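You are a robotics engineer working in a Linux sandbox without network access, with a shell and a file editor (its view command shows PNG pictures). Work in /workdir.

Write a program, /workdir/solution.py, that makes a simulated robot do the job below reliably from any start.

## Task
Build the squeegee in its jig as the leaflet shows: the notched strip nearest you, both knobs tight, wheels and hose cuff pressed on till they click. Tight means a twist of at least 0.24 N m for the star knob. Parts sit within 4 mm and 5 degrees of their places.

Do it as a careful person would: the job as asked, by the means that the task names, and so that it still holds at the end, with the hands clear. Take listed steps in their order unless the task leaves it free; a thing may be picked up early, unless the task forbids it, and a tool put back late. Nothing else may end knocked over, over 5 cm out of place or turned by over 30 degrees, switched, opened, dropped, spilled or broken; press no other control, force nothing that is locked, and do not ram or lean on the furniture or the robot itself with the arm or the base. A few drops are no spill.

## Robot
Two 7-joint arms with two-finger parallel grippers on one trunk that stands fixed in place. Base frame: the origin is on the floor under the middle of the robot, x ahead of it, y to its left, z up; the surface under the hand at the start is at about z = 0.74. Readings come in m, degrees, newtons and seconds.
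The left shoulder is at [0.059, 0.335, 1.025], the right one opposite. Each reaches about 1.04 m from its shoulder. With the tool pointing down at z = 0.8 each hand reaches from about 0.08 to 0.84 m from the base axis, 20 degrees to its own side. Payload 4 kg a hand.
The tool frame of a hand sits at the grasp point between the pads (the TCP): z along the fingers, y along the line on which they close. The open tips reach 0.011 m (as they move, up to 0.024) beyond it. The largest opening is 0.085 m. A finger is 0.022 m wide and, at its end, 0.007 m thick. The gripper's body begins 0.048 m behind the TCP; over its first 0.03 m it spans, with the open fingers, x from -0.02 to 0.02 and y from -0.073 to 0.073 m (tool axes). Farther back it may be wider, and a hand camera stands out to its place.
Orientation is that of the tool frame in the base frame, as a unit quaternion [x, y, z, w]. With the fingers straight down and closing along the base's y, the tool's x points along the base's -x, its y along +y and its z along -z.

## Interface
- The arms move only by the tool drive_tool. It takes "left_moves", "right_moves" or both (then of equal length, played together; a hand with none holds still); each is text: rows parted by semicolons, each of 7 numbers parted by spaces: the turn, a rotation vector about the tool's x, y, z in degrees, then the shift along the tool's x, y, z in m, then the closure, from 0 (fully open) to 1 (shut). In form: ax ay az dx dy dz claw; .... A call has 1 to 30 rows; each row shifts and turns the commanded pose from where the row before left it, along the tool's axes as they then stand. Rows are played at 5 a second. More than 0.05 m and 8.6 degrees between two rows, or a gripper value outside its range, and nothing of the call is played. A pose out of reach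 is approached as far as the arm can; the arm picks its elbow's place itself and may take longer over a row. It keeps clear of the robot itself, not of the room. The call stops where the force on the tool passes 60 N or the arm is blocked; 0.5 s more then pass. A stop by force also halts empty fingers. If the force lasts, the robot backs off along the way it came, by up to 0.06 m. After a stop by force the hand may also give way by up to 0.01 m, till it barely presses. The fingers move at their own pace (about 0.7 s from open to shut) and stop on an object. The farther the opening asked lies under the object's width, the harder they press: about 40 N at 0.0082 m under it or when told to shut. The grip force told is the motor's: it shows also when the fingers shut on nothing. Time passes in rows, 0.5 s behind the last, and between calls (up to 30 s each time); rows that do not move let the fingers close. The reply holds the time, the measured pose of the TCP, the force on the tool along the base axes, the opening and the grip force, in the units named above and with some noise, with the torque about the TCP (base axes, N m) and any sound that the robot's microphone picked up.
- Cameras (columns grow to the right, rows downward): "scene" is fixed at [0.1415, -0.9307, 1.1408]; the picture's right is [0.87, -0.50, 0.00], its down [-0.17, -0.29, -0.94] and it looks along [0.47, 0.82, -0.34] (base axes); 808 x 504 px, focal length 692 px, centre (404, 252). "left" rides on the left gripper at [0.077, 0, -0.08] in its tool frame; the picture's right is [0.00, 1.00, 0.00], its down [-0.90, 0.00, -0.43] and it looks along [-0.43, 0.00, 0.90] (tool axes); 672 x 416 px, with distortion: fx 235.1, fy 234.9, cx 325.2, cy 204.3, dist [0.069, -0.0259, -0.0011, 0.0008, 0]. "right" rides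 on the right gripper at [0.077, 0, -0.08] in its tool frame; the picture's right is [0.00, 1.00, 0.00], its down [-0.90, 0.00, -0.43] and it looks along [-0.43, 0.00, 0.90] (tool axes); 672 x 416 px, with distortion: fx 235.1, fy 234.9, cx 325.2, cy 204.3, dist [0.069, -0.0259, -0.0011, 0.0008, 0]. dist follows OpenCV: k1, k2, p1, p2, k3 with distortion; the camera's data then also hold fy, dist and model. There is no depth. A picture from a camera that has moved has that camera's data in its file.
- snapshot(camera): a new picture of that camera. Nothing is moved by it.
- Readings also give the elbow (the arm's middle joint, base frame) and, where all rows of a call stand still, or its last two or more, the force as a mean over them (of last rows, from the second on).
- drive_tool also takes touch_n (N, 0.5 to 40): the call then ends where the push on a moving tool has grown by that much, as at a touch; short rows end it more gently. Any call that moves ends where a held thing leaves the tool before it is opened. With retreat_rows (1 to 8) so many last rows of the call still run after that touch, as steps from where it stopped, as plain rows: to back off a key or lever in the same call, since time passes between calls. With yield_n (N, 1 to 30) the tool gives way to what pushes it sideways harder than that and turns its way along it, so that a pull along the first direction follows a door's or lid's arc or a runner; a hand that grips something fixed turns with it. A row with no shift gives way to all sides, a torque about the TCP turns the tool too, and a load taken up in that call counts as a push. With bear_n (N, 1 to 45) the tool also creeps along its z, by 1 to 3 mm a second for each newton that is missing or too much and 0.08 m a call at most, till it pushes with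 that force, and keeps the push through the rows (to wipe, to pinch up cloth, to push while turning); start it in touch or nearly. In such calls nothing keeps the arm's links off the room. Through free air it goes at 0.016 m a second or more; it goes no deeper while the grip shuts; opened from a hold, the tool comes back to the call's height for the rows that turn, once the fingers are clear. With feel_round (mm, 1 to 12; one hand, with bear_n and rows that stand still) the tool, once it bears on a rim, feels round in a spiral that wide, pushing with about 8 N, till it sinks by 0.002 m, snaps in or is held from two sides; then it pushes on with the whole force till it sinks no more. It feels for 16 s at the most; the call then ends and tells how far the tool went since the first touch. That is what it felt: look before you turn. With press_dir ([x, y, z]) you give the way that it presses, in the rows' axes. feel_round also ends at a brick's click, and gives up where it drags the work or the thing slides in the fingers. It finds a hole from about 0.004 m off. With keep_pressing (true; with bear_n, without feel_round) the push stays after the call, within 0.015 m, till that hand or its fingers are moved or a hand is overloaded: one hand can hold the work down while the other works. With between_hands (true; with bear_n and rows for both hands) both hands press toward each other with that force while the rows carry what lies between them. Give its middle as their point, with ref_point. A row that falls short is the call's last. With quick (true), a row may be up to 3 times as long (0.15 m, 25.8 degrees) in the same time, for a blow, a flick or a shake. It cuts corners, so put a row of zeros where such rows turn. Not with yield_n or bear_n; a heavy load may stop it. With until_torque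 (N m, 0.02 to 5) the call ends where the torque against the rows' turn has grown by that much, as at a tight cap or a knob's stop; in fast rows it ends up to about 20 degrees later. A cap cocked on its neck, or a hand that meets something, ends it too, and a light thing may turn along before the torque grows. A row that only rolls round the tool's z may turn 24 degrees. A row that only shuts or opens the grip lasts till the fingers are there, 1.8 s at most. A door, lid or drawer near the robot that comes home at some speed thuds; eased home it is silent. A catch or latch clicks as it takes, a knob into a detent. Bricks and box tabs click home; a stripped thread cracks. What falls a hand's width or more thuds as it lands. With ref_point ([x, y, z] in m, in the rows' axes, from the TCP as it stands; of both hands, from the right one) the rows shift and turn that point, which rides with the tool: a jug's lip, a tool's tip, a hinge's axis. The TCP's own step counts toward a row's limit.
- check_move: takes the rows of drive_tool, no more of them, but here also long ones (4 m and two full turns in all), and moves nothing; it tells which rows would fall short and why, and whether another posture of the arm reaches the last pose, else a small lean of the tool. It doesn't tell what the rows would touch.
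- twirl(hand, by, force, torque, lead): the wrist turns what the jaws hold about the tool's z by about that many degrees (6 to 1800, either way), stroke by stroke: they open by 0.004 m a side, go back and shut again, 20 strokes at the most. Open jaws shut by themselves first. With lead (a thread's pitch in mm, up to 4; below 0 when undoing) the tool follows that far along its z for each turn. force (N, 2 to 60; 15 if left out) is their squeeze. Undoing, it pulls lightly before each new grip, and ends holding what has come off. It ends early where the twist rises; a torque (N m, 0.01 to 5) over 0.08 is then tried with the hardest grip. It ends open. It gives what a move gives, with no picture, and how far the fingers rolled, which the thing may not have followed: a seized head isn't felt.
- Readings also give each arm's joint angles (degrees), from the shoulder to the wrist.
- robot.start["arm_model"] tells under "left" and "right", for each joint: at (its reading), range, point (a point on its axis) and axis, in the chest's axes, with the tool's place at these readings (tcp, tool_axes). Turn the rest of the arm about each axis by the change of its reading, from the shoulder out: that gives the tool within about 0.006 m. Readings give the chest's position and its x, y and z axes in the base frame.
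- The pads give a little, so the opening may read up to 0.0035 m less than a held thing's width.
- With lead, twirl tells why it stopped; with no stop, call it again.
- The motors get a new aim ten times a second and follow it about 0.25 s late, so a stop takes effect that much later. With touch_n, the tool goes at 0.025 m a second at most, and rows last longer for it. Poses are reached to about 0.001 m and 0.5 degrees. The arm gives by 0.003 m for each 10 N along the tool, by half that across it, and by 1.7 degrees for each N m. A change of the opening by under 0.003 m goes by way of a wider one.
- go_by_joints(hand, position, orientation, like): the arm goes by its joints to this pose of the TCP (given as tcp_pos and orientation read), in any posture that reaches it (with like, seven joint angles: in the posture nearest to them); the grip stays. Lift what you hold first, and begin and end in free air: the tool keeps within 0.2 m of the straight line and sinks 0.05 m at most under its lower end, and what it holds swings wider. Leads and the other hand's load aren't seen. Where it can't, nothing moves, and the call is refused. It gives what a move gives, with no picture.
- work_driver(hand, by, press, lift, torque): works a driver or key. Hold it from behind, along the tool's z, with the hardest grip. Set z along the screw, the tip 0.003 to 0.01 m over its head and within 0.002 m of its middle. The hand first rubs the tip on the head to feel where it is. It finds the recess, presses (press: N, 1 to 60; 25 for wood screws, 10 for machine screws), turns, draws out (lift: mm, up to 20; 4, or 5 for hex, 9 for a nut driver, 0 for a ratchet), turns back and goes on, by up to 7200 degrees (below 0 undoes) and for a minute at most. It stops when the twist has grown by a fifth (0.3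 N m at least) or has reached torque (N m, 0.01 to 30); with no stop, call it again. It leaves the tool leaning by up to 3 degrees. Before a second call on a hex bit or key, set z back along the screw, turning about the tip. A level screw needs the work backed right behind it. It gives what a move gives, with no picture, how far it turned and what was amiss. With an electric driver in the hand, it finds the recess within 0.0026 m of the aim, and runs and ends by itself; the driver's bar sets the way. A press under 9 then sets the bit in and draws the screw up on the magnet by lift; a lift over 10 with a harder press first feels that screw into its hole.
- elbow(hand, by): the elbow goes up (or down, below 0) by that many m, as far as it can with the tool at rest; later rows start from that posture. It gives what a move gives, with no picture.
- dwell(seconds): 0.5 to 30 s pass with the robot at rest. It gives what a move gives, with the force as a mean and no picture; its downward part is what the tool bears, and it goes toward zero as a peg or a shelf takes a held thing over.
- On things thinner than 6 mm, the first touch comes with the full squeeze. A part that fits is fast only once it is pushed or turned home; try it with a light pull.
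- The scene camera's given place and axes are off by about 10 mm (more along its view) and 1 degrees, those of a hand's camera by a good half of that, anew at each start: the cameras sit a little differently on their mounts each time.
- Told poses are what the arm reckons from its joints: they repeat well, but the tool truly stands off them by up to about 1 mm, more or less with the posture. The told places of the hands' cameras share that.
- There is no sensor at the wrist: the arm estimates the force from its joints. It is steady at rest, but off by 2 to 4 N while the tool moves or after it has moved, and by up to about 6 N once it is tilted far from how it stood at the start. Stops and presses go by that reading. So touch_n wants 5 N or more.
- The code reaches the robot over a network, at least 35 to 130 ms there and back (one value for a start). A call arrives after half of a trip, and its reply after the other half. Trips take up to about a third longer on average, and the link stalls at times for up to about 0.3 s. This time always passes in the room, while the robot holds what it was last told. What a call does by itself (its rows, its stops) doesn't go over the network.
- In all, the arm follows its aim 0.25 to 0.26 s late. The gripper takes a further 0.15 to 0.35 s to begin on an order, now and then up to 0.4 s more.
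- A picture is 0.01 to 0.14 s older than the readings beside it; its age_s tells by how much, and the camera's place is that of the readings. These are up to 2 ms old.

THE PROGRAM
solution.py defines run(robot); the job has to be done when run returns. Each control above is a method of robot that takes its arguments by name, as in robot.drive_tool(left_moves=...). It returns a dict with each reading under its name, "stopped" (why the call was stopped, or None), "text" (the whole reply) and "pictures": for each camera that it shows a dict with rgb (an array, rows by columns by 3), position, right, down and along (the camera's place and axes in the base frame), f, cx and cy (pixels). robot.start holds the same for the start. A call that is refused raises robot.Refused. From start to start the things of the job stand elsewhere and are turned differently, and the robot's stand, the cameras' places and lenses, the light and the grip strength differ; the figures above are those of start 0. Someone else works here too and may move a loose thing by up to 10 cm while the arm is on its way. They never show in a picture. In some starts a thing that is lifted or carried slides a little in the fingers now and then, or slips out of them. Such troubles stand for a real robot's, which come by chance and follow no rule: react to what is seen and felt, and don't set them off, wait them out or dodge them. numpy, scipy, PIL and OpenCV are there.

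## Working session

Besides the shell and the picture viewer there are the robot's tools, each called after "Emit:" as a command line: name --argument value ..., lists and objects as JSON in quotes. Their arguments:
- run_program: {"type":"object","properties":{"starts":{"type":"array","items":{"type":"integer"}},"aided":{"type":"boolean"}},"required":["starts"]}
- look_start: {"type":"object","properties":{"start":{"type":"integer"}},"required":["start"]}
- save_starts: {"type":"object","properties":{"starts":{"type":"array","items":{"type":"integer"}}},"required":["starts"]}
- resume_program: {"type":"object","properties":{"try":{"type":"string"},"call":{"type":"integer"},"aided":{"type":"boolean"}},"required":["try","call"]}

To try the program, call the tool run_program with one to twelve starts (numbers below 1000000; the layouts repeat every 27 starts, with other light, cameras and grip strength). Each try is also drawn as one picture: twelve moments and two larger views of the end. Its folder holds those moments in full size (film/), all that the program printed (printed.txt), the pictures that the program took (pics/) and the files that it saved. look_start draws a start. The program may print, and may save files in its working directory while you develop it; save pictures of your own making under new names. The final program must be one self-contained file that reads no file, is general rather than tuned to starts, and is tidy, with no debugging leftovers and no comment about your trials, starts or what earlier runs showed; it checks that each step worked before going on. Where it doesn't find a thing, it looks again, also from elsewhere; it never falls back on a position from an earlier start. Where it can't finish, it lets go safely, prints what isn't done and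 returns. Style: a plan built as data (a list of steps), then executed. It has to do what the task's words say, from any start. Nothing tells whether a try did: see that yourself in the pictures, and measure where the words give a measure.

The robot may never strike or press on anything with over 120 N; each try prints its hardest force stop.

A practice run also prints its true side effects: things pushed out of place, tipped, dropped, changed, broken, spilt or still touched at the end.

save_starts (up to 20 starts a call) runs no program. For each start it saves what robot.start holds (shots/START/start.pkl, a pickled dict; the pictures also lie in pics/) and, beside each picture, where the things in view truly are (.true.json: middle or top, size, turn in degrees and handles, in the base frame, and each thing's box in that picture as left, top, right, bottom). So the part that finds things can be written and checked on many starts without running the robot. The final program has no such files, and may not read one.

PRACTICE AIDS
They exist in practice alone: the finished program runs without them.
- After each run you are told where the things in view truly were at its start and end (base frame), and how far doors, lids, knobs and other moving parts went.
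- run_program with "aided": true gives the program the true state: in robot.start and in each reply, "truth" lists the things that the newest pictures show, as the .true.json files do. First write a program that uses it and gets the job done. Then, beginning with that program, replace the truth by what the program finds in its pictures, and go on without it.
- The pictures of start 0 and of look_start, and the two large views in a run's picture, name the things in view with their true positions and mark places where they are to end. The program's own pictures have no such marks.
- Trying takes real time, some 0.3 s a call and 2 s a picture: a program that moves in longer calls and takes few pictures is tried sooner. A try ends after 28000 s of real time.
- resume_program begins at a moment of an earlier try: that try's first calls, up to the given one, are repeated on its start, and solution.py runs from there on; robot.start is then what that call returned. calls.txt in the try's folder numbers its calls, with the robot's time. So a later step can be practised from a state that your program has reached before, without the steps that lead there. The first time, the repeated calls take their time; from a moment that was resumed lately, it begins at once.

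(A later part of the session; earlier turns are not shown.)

```bash
cd /workdir && ls -la . src dev runs && wc -l src/*.py
```

```text
.:
total 112
drwxr-xr-x  9 agent agent  4096 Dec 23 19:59 .
drwxr-xr-x 22 root  root   4096 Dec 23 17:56 ..
drwxr-xr-x  2 agent agent  4096 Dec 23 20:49 __pycache__
drwxr-xr-x  3 agent agent  4096 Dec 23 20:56 dev
drwxr-xr-x  2 agent agent  4096 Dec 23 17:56 pics
drwxr-xr-x 39 agent agent  4096 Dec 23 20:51 runs
drwxr-xr-x 42 agent agent  4096 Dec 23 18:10 shots
-rw-r--r--  1 agent agent 72576 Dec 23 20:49 solution.py
drwxr-xr-x  2 agent agent  4096 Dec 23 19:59 src
drwxr-xr-x  3 agent agent  4096 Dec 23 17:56 start0

dev:
total 35692
drwxr-xr-x 3 agent agent     4096 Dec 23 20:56 .
drwxr-xr-x 9 agent agent     4096 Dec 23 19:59 ..
-rw-r--r-- 1 agent agent     3250 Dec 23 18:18 base.py
-rwxr-xr-x 1 agent agent      207 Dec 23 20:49 build.sh
-rw-r--r-- 1 agent agent     2048 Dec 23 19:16 c1.py
-rw-r--r-- 1 agent agent      557 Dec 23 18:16 cams.py
-rw-r--r-- 1 agent agent      541 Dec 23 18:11 e1.py
-rw-r--r-- 1 agent agent      708 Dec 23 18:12 e2.py
-rw-r--r-- 1 agent agent     2282 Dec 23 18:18 e3.py
-rw-r--r-- 1 agent agent      558 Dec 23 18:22 e4.py
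-rw-r--r-- 1 agent agent     1845 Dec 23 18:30 e5.py
-rw-r--r-- 1 agent agent     2057 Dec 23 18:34 e6.py
-rw-r--r-- 1 agent agent     2673 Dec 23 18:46 e7.py
-rw-r--r-- 1 agent agent     2280 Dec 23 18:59 e8.py
-rw-r--r-- 1 agent agent     2381 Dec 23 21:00 f1.txt
-rw-r--r-- 1 agent agent     2337 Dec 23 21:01 f2.txt
-rw-r--r-- 1 agent agent     3243 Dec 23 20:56 fake.py
-rw-r--r-- 1 agent agent     1959 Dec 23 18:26 g0.py
-rw-r--r-- 1 agent agent      583 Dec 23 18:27 g1.pkl
-rw-r--r-- 1 agent agent     6298 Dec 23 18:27 g1.py
-rw-r--r-- 1 agent agent      820 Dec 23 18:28 g2.py
-rw-r--r-- 1 agent agent     1015 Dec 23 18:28 g3.pkl
-rw-r--r-- 1 agent agent     2307 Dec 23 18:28 g3.py
-rw-r--r-- 1 agent agent      755 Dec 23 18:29 g4.py
-rw-r--r-- 1 agent agent     3168 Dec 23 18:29 g5.py
-rw-r--r-- 1 agent agent     4004 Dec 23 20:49 hook.py
-rw-r--r-- 1 agent agent 21002907 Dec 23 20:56 layouts.pkl
-rw-r--r-- 1 agent agent     1709 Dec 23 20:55 layouts.py
-rwxr-xr-x 1 agent agent      402 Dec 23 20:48 lg.sh
-rw-r--r-- 1 agent agent     1672 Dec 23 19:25 lib.py
-rw-r--r-- 1 agent agent  2647260 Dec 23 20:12 m.png
-rw-r--r-- 1 agent agent  3262644 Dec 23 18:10 m0.png
-rw-r--r-- 1 agent agent  4074702 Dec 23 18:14 m1.png
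-rw-r--r-- 1 agent agent  3240395 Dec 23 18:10 m2.png
-rw-r--r-- 1 agent agent      766 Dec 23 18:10 mont.py
-rw-r--r-- 1 agent agent     1704 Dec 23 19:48 plan_view.py
-rw-r--r-- 1 agent agent     3075 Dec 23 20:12 show.py
drwxr-xr-x 2 agent agent     4096 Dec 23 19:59 src_v0
-rw-r--r-- 1 agent agent      324 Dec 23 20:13 sub.py
-rw-r--r-- 1 agent agent  1154125 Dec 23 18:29 t.png
-rw-r--r-- 1 agent agent      617 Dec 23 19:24 t1.py
-rw-r--r-- 1 agent agent      594 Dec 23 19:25 t2.py
-rw-r--r-- 1 agent agent    11054 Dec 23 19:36 t3.pkl
-rw-r--r-- 1 agent agent     1296 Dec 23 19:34 t3.py
-rw-r--r-- 1 agent agent    29133 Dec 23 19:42 t4.pkl
-rw-r--r-- 1 agent agent     1931 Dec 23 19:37 t4.py
-rw-r--r-- 1 agent agent     1908 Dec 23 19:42 t5.pkl
-rw-r--r-- 1 agent agent     1665 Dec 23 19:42 t5.py
-rw-r--r-- 1 agent agent      905 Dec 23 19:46 t6.py
-rw-r--r-- 1 agent agent      612 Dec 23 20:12 t7.py
-rw-r--r-- 1 agent agent      596 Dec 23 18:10 tab.py
-rw-r--r-- 1 agent agent   928277 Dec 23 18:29 u.png

runs:
total 156
drwxr-xr-x 39 agent agent 4096 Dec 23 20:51 .
drwxr-xr-x  9 agent agent 4096 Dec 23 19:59 ..
drwxr-xr-x  3 agent agent 4096 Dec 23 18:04 002_start1
drwxr-xr-x  4 agent agent 4096 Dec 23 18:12 004_start1
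drwxr-xr-x  4 agent agent 4096 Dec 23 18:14 005_start1
drwxr-xr-x  4 agent agent 4096 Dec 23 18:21 006_start5
drwxr-xr-x  4 agent agent 4096 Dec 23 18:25 007_start5
drwxr-xr-x  4 agent agent 4096 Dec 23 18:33 008_start5
drwxr-xr-x  4 agent agent 4096 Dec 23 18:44 009_start5
drwxr-xr-x  4 agent agent 4096 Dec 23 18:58 010_start5
drwxr-xr-x  4 agent agent 4096 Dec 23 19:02 011_start5
drwxr-xr-x  4 agent agent 4096 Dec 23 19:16 012_start2
drwxr-xr-x  4 agent agent 4096 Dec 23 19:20 013_start10
drwxr-xr-x  4 agent agent 4096 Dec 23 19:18 013_start11
drwxr-xr-x  4 agent agent 4096 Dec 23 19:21 013_start12
drwxr-xr-x  4 agent agent 4096 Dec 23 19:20 013_start14
drwxr-xr-x  4 agent agent 4096 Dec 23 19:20 013_start16
drwxr-xr-x  4 agent agent 4096 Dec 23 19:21 013_start17
drwxr-xr-x  4 agent agent 4096 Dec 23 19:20 013_start19
drwxr-xr-x  4 agent agent 4096 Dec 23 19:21 013_start20
drwxr-xr-x  4 agent agent 4096 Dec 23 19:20 013_start23
drwxr-xr-x  4 agent agent 4096 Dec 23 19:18 013_start25
drwxr-xr-x  4 agent agent 4096 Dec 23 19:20 013_start26
drwxr-xr-x  4 agent agent 4096 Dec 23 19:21 013_start8
drwxr-xr-x  4 agent agent 4096 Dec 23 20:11 014_start0
drwxr-xr-x  4 agent agent 4096 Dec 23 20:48 015_start0
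drwxr-xr-x  4 agent agent 4096 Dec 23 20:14 015_start5
drwxr-xr-x  4 agent agent 4096 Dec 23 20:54 016_start1
drwxr-xr-x  4 agent agent 4096 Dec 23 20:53 016_start13
drwxr-xr-x  4 agent agent 4096 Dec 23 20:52 016_start15
drwxr-xr-x  4 agent agent 4096 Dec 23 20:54 016_start18
drwxr-xr-x  4 agent agent 4096 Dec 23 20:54 016_start21
drwxr-xr-x  4 agent agent 4096 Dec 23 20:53 016_start23
drwxr-xr-x  4 agent agent 4096 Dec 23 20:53 016_start3
drwxr-xr-x  4 agent agent 4096 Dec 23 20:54 016_start4
drwxr-xr-x  4 agent agent 4096 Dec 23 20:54 016_start5
drwxr-xr-x  4 agent agent 4096 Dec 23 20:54 016_start6
drwxr-xr-x  4 agent agent 4096 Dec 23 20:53 016_start7
drwxr-xr-x  4 agent agent 4096 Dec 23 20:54 016_start9

src:
total 92
drwxr-xr-x 2 agent agent  4096 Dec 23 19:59 .
drwxr-xr-x 9 agent agent  4096 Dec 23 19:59 ..
-rw-r--r-- 1 agent agent  2845 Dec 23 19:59 10_geometry.py
-rw-r--r-- 1 agent agent  8769 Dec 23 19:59 20_shapes.py
-rw-r--r-- 1 agent agent  9786 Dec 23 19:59 30_vision.py
-rw-r--r-- 1 agent agent 10195 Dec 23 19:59 35_search.py
-rw-r--r-- 1 agent agent  6798 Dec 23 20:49 40_arm.py
-rw-r--r-- 1 agent agent  1776 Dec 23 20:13 45_grips.py
-rw-r--r-- 1 agent agent 10828 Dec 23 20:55 50_room.py
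-rw-r--r-- 1 agent agent  8091 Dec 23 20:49 60_handling.py
-rw-r--r-- 1 agent agent  9484 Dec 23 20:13 70_job.py
   96 src/10_geometry.py
  194 src/20_shapes.py
  189 src/30_vision.py
  193 src/35_search.py
  143 src/40_arm.py
   34 src/45_grips.py
  240 src/50_room.py
  161 src/60_handling.py
  208 src/70_job.py
 1458 total
```

```bash
cd /workdir && cat src/00* src/10_geometry.py src/20_shapes.py 2>/dev/null
```

```text
"""Builds the squeegee in its jig with two arms and their hand cameras.

The parts are known by their shapes. They are found in the pictures by colour and
outline, measured by fitting their edges, and put together in the order of PLAN.
Poses are 4 x 4 matrices in the base frame; lengths are in m, angles in degrees.
"""
from collections import namedtuple
from functools import cached_property, lru_cache
from itertools import product

import cv2
import numpy as np
from numpy.linalg import inv, norm
from scipy.spatial.transform import Rotation

MM = 0.001
TABLE = 0.74
UP = np.array([0.0, 0.0, 1.0])


class Trouble(Exception):
    """A step did not work out."""


# ---------------------------------------------------------------- poses

def shift(x=0.0, y=0.0, z=0.0):
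    pose = np.eye(4)
    pose[:3, 3] = x, y, z
    return pose


def turn(x=0.0, y=0.0, z=0.0):
    """The pose that turns by this rotation vector."""
    pose = np.eye(4)
    pose[:3, :3] = cv2.Rodrigues(np.radians([x, y, z]))[0]
    return pose


def raised(pose, height):
    return shift(z=height) @ pose


def rotation_vector(pose):
    return Rotation.from_matrix(pose[:3, :3]).as_rotvec(degrees=True)


def carry(pose, points):
    """Points given in the frame of a pose (or of each of several), in the frame that the pose is given in."""
    if pose.ndim == 3:
        return points @ pose[:, :3, :3].transpose(0, 2, 1) + pose[:, None, :3, 3]
    return np.asarray(points) @ pose[:3, :3].T + pose[:3, 3]


def nudged(pose, step):
    """The pose shifted by step[:3] and turned by step[3:] about its origin, along the base axes."""
    out = turn(*step[3:]) @ pose
    out[:3, 3] = pose[:3, 3] + step[:3]
    return out


def offset(pose, other):
    """The step that takes a pose to the other one (see nudged)."""
    return np.r_[other[:3, 3] - pose[:3, 3], rotation_vector(other @ inv(pose))]


def unit(vectors):
    return vectors / np.maximum(norm(vectors, axis=-1, keepdims=True), 1e-12)


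def wrap(angle):
    return (angle + 180.0) % 360.0 - 180.0


def bearing(vector):
    return np.degrees(np.arctan2(vector[..., 1], vector[..., 0]))


def angle_between(a, b):
    return np.degrees(np.arccos(np.clip((unit(a) * unit(b)).sum(-1), -1, 1)))


def grid(xs, ys, zs):
    return np.array(list(product(xs, ys, zs)), float)


def tool_pose(position, twist, lean=(0.0, 0.0)):
    """A tool that points down, twisted about the vertical, then leaned about its own x and y."""
    return shift(*position) @ turn(z=twist) @ turn(y=180) @ turn(*lean)


def tool_coordinates(pose):
    """Position, twist and lean of a tool pose, as six numbers (see tool_pose)."""
    swing = unit(np.cross(-UP, pose[:3, 2])) * angle_between(-UP, pose[:3, 2])
    upright = (turn(*-swing) @ pose)[:3, :3]
    return np.r_[pose[:3, 3], bearing(-upright[:, 0]), (swing @ upright)[:2]]


# ---------------------------------------------------------------- shapes
# Sizes in mm. x runs along a part, y to its convex side, z up from its underside.

ARC = 0.6

# Mixes of red, green and blue in which a face stands out from what lies behind it.
LIGHT, DARK = (0.5, 0, 0.5), (0, -1, 0)
YELLOW, RED, BLUE = (0.3, 0.5, -0.8), (0.8, -0.8, 0), (-0.5, -0.4, 0.9)


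def sag(x):
    """How far the squeegee's centre line has bent away, this far from its middle."""
    return np.sqrt(ARC ** 2 - np.minimum(np.square(x), 0.06)) - ARC


def on_arc(x, y, z):
    """The pose x mm along the centre line, y mm beside it and z mm over it."""
    return shift(x * MM, sag(x * MM) + y * MM, z * MM) @ turn(z=-np.degrees(np.arcsin(x * MM / ARC)))


def spaced(low, high, spacing):
    """Even points from low to high, the ends included."""
    return np.linspace(low, high, int(np.ceil((high - low) / spacing)) + 1)


class Box:
    """A block, or a hole in one. Its edges are looked for only if it has a tone."""

    def __init__(self, x, y, z, tone=None, hole=False):
        self.low, self.high = np.sort([x, y, z]).T * MM
        self.tone, self.hole = tone, hole

    def gaps(self, x, y, z):
        return [np.maximum(low - v, v - high) for low, high, v in zip(self.low, self.high, (x, y, z))]

    def skin(self, spacing):
        points = grid(*(spaced(low, high, spacing) for low, high in zip(self.low, self.high)))
        return points[np.max(self.gaps(*points.T), 0) > -1e-6]

    def edges(self):
        """Points on the edges, each with the normals of its two faces."""
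        for along, a, b in ((0, 2, 1), (1, 2, 0), (2, 0, 1)):
            length = self.high[along] - self.low[along]
            marks = spaced(self.low[along], self.high[along], 6 * MM if length > 0.06 else 3 * MM)
            for side_a, side_b in product((-1, 1), repeat=2):
                if not self.hole or (a, side_a) == (2, 1):
                    first, second = np.eye(3)[a] * side_a, np.eye(3)[b] * side_b
                    for mark in (marks[1:] + marks[:-1]) / 2:
                        point = np.where(first + second > 0, self.high, self.low)
                        point[along] = mark
                        yield point, first, -second if self.hole else second


class Post:
    """An upright cylinder on the centre line, or a bore; it may have five lobes."""

    def __init__(self, radius, z, x=0, tone=None, hole=False, lobes=0):
        self.radius, self.z, self.x, self.lobes = radius * MM, np.multiply(z, MM), x * MM, lobes * MM
        self.tone, self.hole = tone, hole

    def gaps(self, x, y, z):
        return [np.hypot(x - self.x, y) - self.radius + self.lobes, np.maximum(self.z[0] - z, z - self.z[1])]

    def rim(self, spacing):
        angle = spaced(0, 2 * np.pi, min(spacing / self.radius, 0.5))[1:]
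        out = np.c_[np.cos(angle), np.sin(angle), 0 * angle]
        radius, slope = self.radius + self.lobes * np.cos(5 * angle), -5 * self.lobes * np.sin(5 * angle)
        normals = unit(out * radius[:, None] - np.cross(UP, out) * slope[:, None])
        return out * radius[:, None] + [self.x, 0, 0], normals

    def skin(self, spacing):
        return np.vstack([self.rim(spacing)[0] + z * UP for z in spaced(*self.z, spacing)])

    def edges(self):
        for point, normal in zip(*self.rim(2 * MM)):
            yield point + self.z[1] * UP, UP, -normal if self.hole else normal
            if not self.hole:
                yield point + self.z[0] * UP, -UP, normal


class Shape:
    """A set of boxes and posts. A bent one follows the squeegee's arc; a soft one shows only its outline."""

    def __init__(self, *pieces, bent=False, soft=False):
        self.pieces, self.bent, self.soft = pieces, bent, soft
        self.solids = [piece for piece in pieces if not piece.hole]

    def bend(self, points):
        return points + np.outer(sag(points[:, 0]) * self.bent, [0, 1, 0])

    def distance(self, points):
        """How far the points, in the shape's frame, lie outside of it."""
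        x, y, z = np.moveaxis(points, -1, 0)
        y = y - sag(x) * self.bent
        gaps = (np.array(solid.gaps(x, y, z)) for solid in self.solids)
        return np.min([norm(np.maximum(gap, 0), axis=0) + np.minimum(gap.max(0), 0) for gap in gaps], 0)

    @cached_property
    def skin(self):
        """Points all over the surface."""
        return self.bend(np.vstack([solid.skin(max(6 * MM, norm(np.ptp(solid.skin(1), axis=0)) / 40))
                                    for solid in self.solids]))

    @cached_property
    def bounds(self):
        return self.skin.min(0), self.skin.max(0)

    @cached_property
    def edges(self):
        """Arrays of edge points, the normals of their two faces, their tones and whether they rim a hole."""
        rows = [(*edge, piece.tone, piece.hole) for piece in self.pieces if piece.tone for edge in piece.edges()]
        points, first, second, tones, holes = map(np.array, zip(*rows))
        across = 0.3 * MM * (first - second)
        bare = np.minimum(*(self.distance(self.bend(points + step)) for step in (across, -across))) > 0
        slope = points[:, 0] / (ARC + sag(points[:, 0])) * self.bent
        first, second = (unit(normal + np.outer(slope * normal[:, 1], [1, 0, 0])) for normal in (first, second))
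        return [array[bare | holes] for array in (self.bend(points), first, second, tones, holes)]


def both(size):
    return -size, size


def strip_shape(tone):
    return Shape(Box(both(150), both(4.5), (35, 43), tone), Box(both(150), both(1.7), (0, 35), tone),
                 bent=True, soft=True)


STUD, PIN, SLOT = 94, 179, 15
ENDS = (-1, 1)

JIG = Shape(Box(both(207), both(36), (0, 6), DARK),
            *(Box((162.4 * e, 207.1 * e), both(33), (6, 32), LIGHT) for e in ENDS),
            *(Box((201.4 * e, 207.1 * e), both(33), (32, 38), LIGHT) for e in ENDS),
            *(Box((175 * e, 201.4 * e), (27.3 * s, 33 * s), (32, 38), LIGHT) for e in ENDS for s in ENDS), bent=True)
FRAME = Shape(Box(both(200), both(26), (0, 12), LIGHT), Box(both(20), both(8), (0, 12), LIGHT, hole=True),
              *(Box(both(151.5), (SLOT * s - 2.6, SLOT * s + 2.6), (0, 12), LIGHT, hole=True) for s in ENDS),
              *(Post(3, (12, 36), STUD * e) for e in ENDS), *(Post(4, (12, 33), PIN * e) for e in ENDS), bent=True)
NOTCHED, PLAIN = strip_shape(YELLOW), strip_shape(RED)
COVER = Shape(Box(both(155), both(26), (0, 15), DARK), Post(15.5, (15, 31)),
              Post(12, (15, 31), 0, LIGHT, hole=True),
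              *(Post(4, (0, 15), STUD * e, LIGHT, hole=True) for e in ENDS), bent=True)
KNOB = Shape(Post(14.6, (11, 23), 0, YELLOW, lobes=2.7), Post(9, (0, 11)), Post(3.2, (0, 23), 0, YELLOW, hole=True))
WHEEL = Shape(Post(22, (0, 12)), Post(15.6, (11.9, 13), 0, LIGHT), Post(4.5, (0, 13.8), 0, LIGHT, hole=True))
CUFF = Shape(Post(20.4, (0, 18)), Post(17, (18, 44), 0, BLUE), Post(12.9, (0, 44), 0, BLUE, hole=True), soft=True)
LEAFLET = Shape(Box(both(220), (-3, 70), (0, 335)))
RACK = Shape(Box(both(106), both(53), (0, 6)), *(Box((68 * e, 92 * e), both(42), (6, 25)) for e in ENDS))

WIDEST = 0.0853


def fingertip(opening):
    """How far the fingertips reach beyond the TCP at this opening."""
    return np.interp(opening, [0.017, 0.034, 0.051, 0.068, 0.0853], [0.0242, 0.0232, 0.0208, 0.0167, 0.011])


def gripper(opening):
    """The hand in its tool frame: pads, fingers, knuckles, body and camera."""
    return gripper_of(round(opening / MM))


@lru_cache
def gripper_of(millimetres):
    gap, tip = millimetres / 2, fingertip(millimetres * MM) / MM
    pieces = []
    for s in ENDS:
        pieces += [Box(both(11), (gap * s, (gap + 7) * s), (tip - 38, tip)),
                   Box(both(9), ((gap + 7) * s, (gap + 13) * s), (tip - 38, tip - 10)),
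                   Box(both(14), (gap * s, (gap + 26) * s), (tip - 62, tip - 38))]
    return Shape(*pieces, Box(both(20), both(gap + 31), (-85, -48)), Box(both(40), both(40), (-300, -80)),
                 Box((40, 105), both(25), (-125, -72)))


class Thing:
    """A shape somewhere in the room."""

    def __init__(self, name, shape, pose=None):
        self.name, self.shape, self.pose = name, shape, pose

    @property
    def middle(self):
        return carry(self.pose, np.mean(self.shape.bounds, 0))

    def distance(self, points, beyond=0.03):
        """How far the points lie from it; all greater distances are given as `beyond`."""
        local = carry(inv(self.pose), points)
        low, high = self.shape.bounds
        near = ((local > low - beyond) & (local < high + beyond)).all(-1)
        distances = np.full(near.shape, float(beyond))
        if near.any():
            distances[near] = np.minimum(self.shape.distance(local[near]), beyond)
        return distances
```

```bash
cd /workdir && cat src/30_vision.py src/35_search.py
```

```text
# ---------------------------------------------------------------- cameras

TABLE_COLOUR = np.array([115.0, 150.0, 120.0])


def told_pose(picture):
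    pose = shift(*picture["position"])
    pose[:3, :3] = Rotation.from_matrix(np.c_[picture["right"], picture["down"], picture["along"]]).as_matrix()
    return pose


class Camera:
    """A hand camera: where it is said to sit in the tool frame, where it truly sits, and its colour balance."""

    def __init__(self, tool, picture):
        self.told = inv(tool) @ told_pose(picture)
        self.lens, self.size = picture, picture["rgb"].shape[:2]
        self.gain = np.ones(3, np.float32)
        self.remount(self.told)

    def remount(self, mount):
        self.mount, self.masks = mount, {}

    def project(self, points):
        """The pixels of points given in the camera's frame."""
        x, y, z = np.moveaxis(points, -1, 0)
        x, y = x / np.maximum(z, 1e-3), y / np.maximum(z, 1e-3)
        square = np.minimum(x * x + y * y, 3)
        k1, k2, p1, p2 = self.lens["dist"][:4]
        swell = 1 + square * (k1 + k2 * square)
        bent_x = x * (swell + 2 * p1 * np.clip(y, -2, 2)) + p2 * (square + 2 * np.minimum(x * x, 3))
        bent_y = y * (swell + 2 * p2 * np.clip(x, -2, 2)) + p1 * (square + 2 * np.minimum(y * y, 3))
        pixels = np.stack([bent_x * self.lens["f"] + self.lens["cx"], bent_y * self.lens["fy"] + self.lens["cy"]], -1)
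        return np.clip(pixels, -3000, 3000)

    def mask(self, opening):
        """The pixels that the camera's own hand leaves free."""
        if opening not in self.masks:
            free = np.zeros(self.size, np.uint8)
            free[1:-1, 1:-1] = 1
            for solid in gripper(opening).solids[:-2]:
                pixels = self.project(carry(inv(self.mount), solid.skin(0.02)))
                cv2.fillConvexPoly(free, cv2.convexHull(pixels.round().astype(np.int32)), 0)
            self.masks[opening] = cv2.erode(free, np.ones((7, 7), np.uint8))
        return self.masks[opening]


class View:
    """A picture with the place that it was taken from, and the other hand if that may be in it."""

    def __init__(self, picture, camera, opening, hands=()):
        self.smooth = cv2.GaussianBlur(picture["rgb"].astype(np.float32), (0, 0), 0.6)
        self.camera, self.opening, self.hands = camera, round(opening, 3), hands
        self.tool = told_pose(picture) @ inv(camera.told)
        self.error = np.zeros(6)

    @property
    def pose(self):
        return nudged(self.tool @ self.camera.mount, self.error)

    def project(self, points):
        return self.camera.project(carry(inv(self.pose), points))

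    def shows(self, pixels):
        return sample(self.camera.mask(self.opening), pixels, cv2.INTER_NEAREST) > 0

    def colours(self, pixels):
        return sample(self.smooth, pixels) * self.camera.gain


def sample(image, pixels, how=cv2.INTER_LINEAR):
    """The image's values at a list or a table of pixels."""
    table = pixels.astype(np.float32)
    return cv2.remap(image, table[None], None, how)[0] if table.ndim == 2 else cv2.remap(image, table, None, how)


# ---------------------------------------------------------------- measuring by edges

RAY = np.r_[2:20:2, 20:50:3, 50:125:6, 130:330:20] * MM


def slack(shifts, turns):
    """How far a pose may be off along its own axes (mm) and about them (degrees); a number counts for all three."""
    return np.maximum(np.r_[np.ones(3) * shifts * MM, np.ones(3) * turns], [1e-6] * 3 + [1e-4] * 3)


ARM_ERROR, FIXED, MOUNT_ERROR = slack(0.5, 0.1), slack(0, 0), slack(5, 0.5)


def sight_lines(points, eye):
    """For each point, samples of the straight line from it to the eye."""
    lengths = np.minimum(RAY, norm(eye - points, axis=1, keepdims=True))
    return points[:, None] + unit(eye - points)[:, None] * lengths[..., None]


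def visible_edges(view, thing, scene):
    """The edge points of a thing that should show: their indices, their way in the picture and their tones."""
    points, first, second, tones, holes = thing.shape.edges
    points, first, second = carry(thing.pose, points), first @ thing.pose[:3, :3].T, second @ thing.pose[:3, :3].T
    sight = view.pose[:3, 3] - points
    faces = [(normal * sight).sum(1) > 0 for normal in (first, second)]
    crease = faces[0] & faces[1]
    first_inside = np.where(crease, first[:, 2] > second[:, 2], faces[0])
    sharp = holes | (abs(first[:, 2] - second[:, 2]) > 0.5) & (not thing.shape.soft)
    shown = np.where(crease, sharp, faces[0] | faces[1] & ~holes)
    index = np.flatnonzero(shown & view.shows(view.project(points)))
    lift = first + second * ~holes[:, None]
    rays = sight_lines((points + 0.4 * MM * lift)[index], view.pose[:3, 3])
    for other in [thing, *view.hands, *(other for other in scene if other is not thing)]:
        margin = 0 if other is thing else np.minimum(RAY / 10, 1.5 * MM)
        clear = (other.distance(rays, 2 * MM) > margin).all(1)
        index, rays = index[clear], rays[clear]
    way = np.cross(first, second) * np.where(first_inside, 1, -1)[:, None]
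    return index, way[index], np.where((crease & ~holes)[:, None], 1 / 3, tones)[index]


def find_edges(view, points, way, tones, reach):
    """Looks across each edge for the steepest fall of its tone. Gives pixels, normals and which were found."""
    pixels = view.project(points)
    along = unit(view.project(points + 0.1 * MM * way) - pixels)
    normals = along[:, ::-1] * [-1, 1]
    reach = np.clip(reach * view.camera.lens["f"] / norm(points - view.pose[:3, 3], axis=1), 2, 30)
    steps = np.arange(-np.ceil(reach.max()) - 1, np.ceil(reach.max()) + 1.1, 0.5)
    lines = pixels[:, None] + normals[:, None] * steps[:, None]
    profile = sum(view.colours(lines + along[:, None] * side) for side in (-1, 0, 1)) / 3
    tone = np.einsum("nsc,nc->ns", profile, tones)
    fall, steps = tone[:, :-2] - tone[:, 2:], steps[2:-2]
    before, here, after = fall[:, :-2], fall[:, 1:-1], fall[:, 2:]
    peaks = (here > 3) & (here >= before) & (here > after) & (abs(steps) <= reach[:, None])
    peaks &= view.shows(lines[:, 2:-2])
    best = np.arange(len(points)), np.argmax(peaks * here * (1 - 0.6 * (steps / reach[:, None]) ** 2), 1)
    fine = 0.25 * (before - after)[best] / np.minimum((before - 2 * here + after)[best], -1e-6)
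    return pixels + normals * (steps[best[1]] + fine)[:, None], normals, peaks[best], reach


def fit(views, slacks, scene=(), reaches=(6, 3, 1.5, 1), cameras=(), exact=None):
    """Moves the things (the keys of slacks) till their edges lie on those in the views.

    Each view may be off by the arm's error, except the exact one; the mounts of the given cameras
    are fitted too. Gives for each thing the share of its edges that agree with the pictures.
    """
    things, start = list(slacks), {thing: thing.pose for thing in slacks}
    column = {key: np.arange(6) + 6 * i for i, key in enumerate([*things, *views, *cameras])}
    spread = np.concatenate([*slacks.values(), *(FIXED if view is exact else ARM_ERROR for view in views),
                             *(MOUNT_ERROR for _ in cameras)])
    for reach in reaches:
        matches, tally = [], {thing: np.array([0.0, 10.0]) for thing in things}
        for view in views:
            for thing in things:
                index, way, tones = visible_edges(view, thing, scene)
                if len(index):
                    local = thing.shape.edges[0][index]
                    *found, hit, pixel_reach = find_edges(view, carry(thing.pose, local), way, tones, reach * MM)
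                    matches.append((view, thing, local[hit], found[0][hit], found[1][hit], pixel_reach[hit]))
                    tally[thing][1] += len(index)
        for last in (False, False, True):
            strayed = np.concatenate([*(offset(np.eye(4), inv(start[thing]) @ thing.pose) for thing in things),
                                      *(view.error for view in views),
                                      *(offset(camera.told, camera.mount) for camera in cameras)])
            normal, right = np.diag(spread ** -2), -strayed / spread ** 2
            for view, thing, local, targets, normals, pixel_reach in matches:
                points = carry(thing.pose, local)
                pixels = view.project(points[:, None] + np.eye(4, 3, -1) * 1e-5)
                miss = ((pixels[:, 0] - targets) * normals).sum(1)
                slope = np.einsum("nkc,nc->nk", pixels[:, 1:] - pixels[:, :1], normals) / 1e-5

                def lever(pivot):
                    return np.c_[slope, np.radians(np.cross(points - pivot, slope))]

                blocks = [lever(thing.pose[:3, 3]) @ np.kron(np.eye(2), thing.pose[:3, :3]), -lever(view.pose[:3, 3])]
                keys = [thing, view]
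                if view.camera in cameras:
                    blocks.append(blocks[1] @ np.kron(np.eye(2), view.tool[:3, :3]))
                    keys.append(view.camera)
                rows, at = np.hstack(blocks), np.concatenate([column[key] for key in keys])
                weight = 1 / (1 + (miss / (pixel_reach / 4)) ** 2)
                normal[np.ix_(at, at)] += rows.T @ (rows * weight[:, None])
                right[at] -= rows.T @ (miss * weight)
                tally[thing][0] += last * (abs(miss) < 1).sum()
            step = np.linalg.solve(normal * np.outer(spread, spread), right * spread) * spread
            for thing in things:
                thing.pose = thing.pose @ nudged(np.eye(4), step[column[thing]])
            for view in views:
                view.error = view.error + step[column[view]]
            for camera in cameras:
                camera.remount(nudged(camera.mount, step[column[camera]]))
    return {thing: agree / expected for thing, (agree, expected) in tally.items()}


# ---------------------------------------------------------------- finding things by colour

CELL = 2.5 * MM
BENCH = (0.2, 1.05), (-0.8, 0.8)


def balance_colours(camera, views):
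    """Sets the camera's gains so that the table has its known colour."""
    points = grid(spaced(0.45, 0.8, 0.01), spaced(-0.55, 0.55, 0.01), [TABLE])
    colours = []
    for view in views:
        pixels = view.project(points)
        colours.append(sample(view.smooth, pixels)[view.shows(pixels)] + 1)
    colours = np.vstack(colours)
    greenness = 2 * colours[:, 1] / (colours[:, 0] + colours[:, 2])
    table = colours[abs(greenness - np.percentile(greenness, 70)) < 0.06]
    camera.gain = (TABLE_COLOUR / np.median(table, 0)).astype(np.float32)


def ramp(value, none, full):
    return np.clip((value - none) / (full - none), 0, 1)


def colour_classes(colours):
    """How much each colour belongs to each class, from 0 to 1."""
    red, green, blue = np.moveaxis(colours, -1, 0)
    level = (red + green + blue) / 3
    warm, lush = (red - green) / (level + 10), (green - blue) / (level + 10)
    grey = ramp(abs(warm), 0.2, 0.11) * ramp(abs(lush - 0.03), 0.26, 0.16)
    return {"table": ramp(warm, -0.08, -0.16) * ramp(lush, 0.02, 0.1),
            "light": grey * ramp(level, 105, 135),
            "dark": grey * ramp(level, 140, 110),
            "yellow": ramp(lush - 0.6 * abs(warm), 0.2, 0.35) * ramp(warm, -0.15, -0.05),
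            "red": ramp(warm, 0.7, 1.0) * ramp(lush, 0.45, 0.3),
            "brown": ramp(warm, 0.15, 0.25) * ramp(warm, 0.8, 0.65) * ramp(lush - 0.6 * warm, 0.4, 0.3) * ramp(lush, 0.1, 0.2),
            "blue": ramp(lush, -0.2, -0.4)}


class Chart:
    """What several views show of the table, as level maps of the colour classes."""

    def __init__(self, views):
        self.views, self.layers = views, {}
        self.xs, self.ys = (np.arange(*span, CELL) for span in BENCH)

    def layer(self, height):
        """The classes this many mm over the table: their mean over the views, and the most table that any shows."""
        if height not in self.layers:
            points = np.stack(np.meshgrid(self.xs, self.ys, [TABLE + height * MM], indexing="ij"), -1)[:, :, 0]
            sums, total, bare = {}, 1e-6, 0
            for view in self.views:
                pixels = view.project(points)
                weight = view.shows(pixels) / norm(points - view.pose[:3, 3], axis=-1) ** 4
                classes = colour_classes(view.colours(pixels))
                sums = {name: sums.get(name, 0) + share * weight for name, share in classes.items()}
                total, bare = total + weight, np.maximum(bare, classes["table"] * (weight > 0))
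            self.layers[height] = {"bare": bare, **{name: share / total for name, share in sums.items()}}
        return self.layers[height]

    def at(self, height, name, points):
        cells = np.round((points[..., :2] - [self.xs[0], self.ys[0]]) / CELL).astype(int)
        return self.layer(height)[name][cells[..., 0].clip(0, len(self.xs) - 1), cells[..., 1].clip(0, len(self.ys) - 1)]

    def vacate(self, parts):
        """Counts the ground under these parts as bare table."""
        cells = grid(self.xs, self.ys, [TABLE + 0.012]).reshape(len(self.xs), len(self.ys), 3)
        for part in parts:
            self.layer(0)["bare"][part.distance(cells) < 0.02] = 1

    @cached_property
    def table_spots(self):
        """Points all over the table's top."""
        bare = cv2.morphologyEx((self.layer(12)["table"] > 0.6).astype(np.uint8), cv2.MORPH_OPEN, np.ones((9, 9)))
        top = np.zeros_like(bare)
        if bare.any():
            cv2.fillConvexPoly(top, cv2.convexHull(cv2.findNonZero(bare)), 1)
        rows, columns = np.nonzero(cv2.dilate(top, np.ones((9, 9)))[::2, ::2])
        return np.c_[self.xs[2 * rows], self.ys[2 * columns], np.full(len(rows), TABLE)]

    def best_of(self, pattern, origins, twist, count):
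        """The origins at which the pattern, twisted so, matches best, as (score, pose)."""
        score = np.ones(len(origins))
        for height, name, wanted, points in pattern:
            share = self.at(height, name, origins[:, None, :2] + carry(turn(z=twist), points)[:, :2]).mean(1)
            score = score * (share if wanted else 1 - share)
            origins, score = origins[score > 0.12], score[score > 0.12]
        return [(score[i], shift(*origins[i]) @ turn(z=twist)) for i in np.argsort(-score)[:count]]

    def search(self, pattern, count):
        """The best places for a pattern on the table, as (score, pose), the best first."""
        height, name, _, points = pattern[0]
        spots = self.table_spots[self.at(height, name, self.table_spots) > 0.3]
        twists = range(0, 360, 4) if np.ptp(points[:, 0]) > 0.1 else [0]
        rough = [match for twist in twists for match in self.best_of(pattern, spots, twist, 400 // len(twists))]
        nearby = grid(*[np.arange(-2, 3) * CELL] * 2, [0])
        fine = [match for _, pose in distinct(rough, count + 3) for twist in (-3, -2, -1, 0, 1, 2, 3)
                for match in self.best_of(pattern, pose[:3, 3] + nearby, bearing(pose[:3, 0]) + twist, 1)]
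        return distinct(fine, count)


def distinct(matches, count):
    """The best of the (score, pose) pairs that are not at the same place."""
    best = []
    for score, pose in sorted(matches, key=lambda match: -match[0]):
        if len(best) < count and all(norm(pose[:3, 3] - other[:3, 3]) > 0.03 or pose[:3, 0] @ other[:3, 0] < 0.85
                                     for _, other in best):
            best.append((score, pose))
    return best


def band(length, *ys, start=0, bent=True):
    """Points in mm along a part, at these distances from its centre line."""
    points = grid(spaced(start or -length, length, 25), ys, [0]) * MM
    return points + np.outer(sag(points[:, 0]) * bent, [0, 1, 0])


def ends(x, *ys, bent=True):
    return np.vstack([band(x * e, *ys, start=x * e, bent=bent) for e in ENDS])


def ring(*radii):
    return np.vstack([Post(radius, (0, 0)).rim(0.008)[0] for radius in radii])


ON_TABLE, ANYHOW = slack((8, 8, 0), (0, 0, 10)), slack(8, (8, 4, 4))
UPRIGHT = [np.eye(4)]
ON_ITS_SIDE = [shift(0, 0.0215, 0.022) @ turn(x=90), shift(0, -0.0215, 0.005) @ turn(x=-90)]


def strip_looks(colour):
    standing = [(40, colour, True, band(140, 0)), (12, colour, True, band(140, 0)),
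                (40, colour, False, band(140, -15, 15)), (40, colour, False, ends(160, 0))]
    lying = [(12, colour, True, band(140, -15, 0, 15, bent=False)), (12, colour, False, band(140, -30, 30, bent=False)),
             (12, colour, False, ends(160, -12, 0, 12, bent=False))]
    return [(standing, [shift(z=0.003)], ANYHOW), (lying, ON_ITS_SIDE, ANYHOW)]


# How each shape may look from above: a pattern of (height in mm, colour class, whether it should show, points),
# the poses that the shape may have in that pattern, and how far it may be off them.
LOOKS = {
    JIG: [([(12, "dark", True, band(140, -24, 0, 24)), (32, "light", True, band(197, -22, 0, 22, start=172)),
            (32, "light", True, band(-172, -22, 0, 22, start=-197)), (12, "dark", False, band(140, -46, 46)),
            (32, "light", False, ends(220, -20, 0, 20))], UPRIGHT, ON_TABLE)],
    FRAME: [([(12, "light", True, band(190, -21, 0, 21)), (12, "light", False, band(190, -34, 34)),
              (12, "light", False, ends(210, -18, 0, 18))], UPRIGHT, ON_TABLE)],
    COVER: [([(12, "dark", True, band(145, -19, 0, 19)), (12, "dark", False, band(145, -35, 35)),
              (12, "dark", False, ends(166, -18, 0, 18))], UPRIGHT, ON_TABLE)],
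    NOTCHED: strip_looks("yellow"),
    PLAIN: strip_looks("red"),
    KNOB: [([(22, "yellow", True, ring(6, 10)), (22, "yellow", False, ring(25))],
            [turn(z=twist) for twist in (0, 24, 48)], ON_TABLE)],
    WHEEL: [([(12, "light", True, ring(8, 12)), (12, "light", False, ring(28)), (12, "bare", True, ring(28)),
              (12, "table", False, ring(18))], UPRIGHT, ON_TABLE)],
    CUFF: [([(22, "blue", True, ring(15)), (40, "blue", False, ring(30))], UPRIGHT, ON_TABLE)],
}

# Things that only have to be kept clear of: name, shape, pattern, pose in the pattern.
FURNISHINGS = [
    ("leaflet", LEAFLET, [(0, "light", True, band(195, 12, 40, bent=False)), (0, "bare", False, band(195, 12, 50, 90, bent=False)),
                          (0, "bare", True, band(195, -10, -25, bent=False)), (0, "bare", True, ends(225, 10, 40, bent=False))],
     turn(x=-35)),
    ("rack", RACK, [(0, "brown", True, band(96, -43, -15, 0, 15, 43, bent=False)), (0, "bare", False, band(99, -47, 47, bent=False)),
                    (0, "brown", False, band(96, -62, 62, bent=False)), (0, "brown", False, ends(115, -40, 0, 40, bent=False))],
     np.eye(4)),
]


def best_fit(views, thing, guesses, scene, reaches=(6, 4, 2, 1.5)):
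    """Fits the thing from each guess (pose, slack), leaves it at the best, and gives that one's agreement."""
    errors, results = [view.error for view in views], []
    for thing.pose, freedom in guesses:
        results.append((fit(views, {thing: freedom}, scene, reaches)[thing], thing.pose))
        for view, error in zip(views, errors):
            view.error = error
    agreement, thing.pose = max(results, key=lambda result: result[0])
    return agreement


def find(thing, chart, scene):
    """Looks all over the chart for the thing, though not where others like it are. Gives the agreement."""
    others = [other for other in scene if other is not thing and other.shape in (thing.shape, LEAFLET)]
    matches = [(score, pose, poses, freedom) for pattern, poses, freedom in LOOKS[thing.shape]
               for score, pose in chart.search(pattern, 5)
               if all(other.distance(pose[None, :3, 3] + 0.012 * UP)[0] > 0.012 for other in others)]
    if not matches:
        return 0
    best = max(score for score, *_ in matches)
    guesses = [(pose @ within, freedom) for score, pose, poses, freedom in matches for within in poses
               if score > 0.75 * best]
    views = sorted(chart.views, key=lambda view: norm(view.pose[:3, 3] - guesses[0][0][:3, 3]))
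    return best_fit(views[:8], thing, guesses, scene)
```

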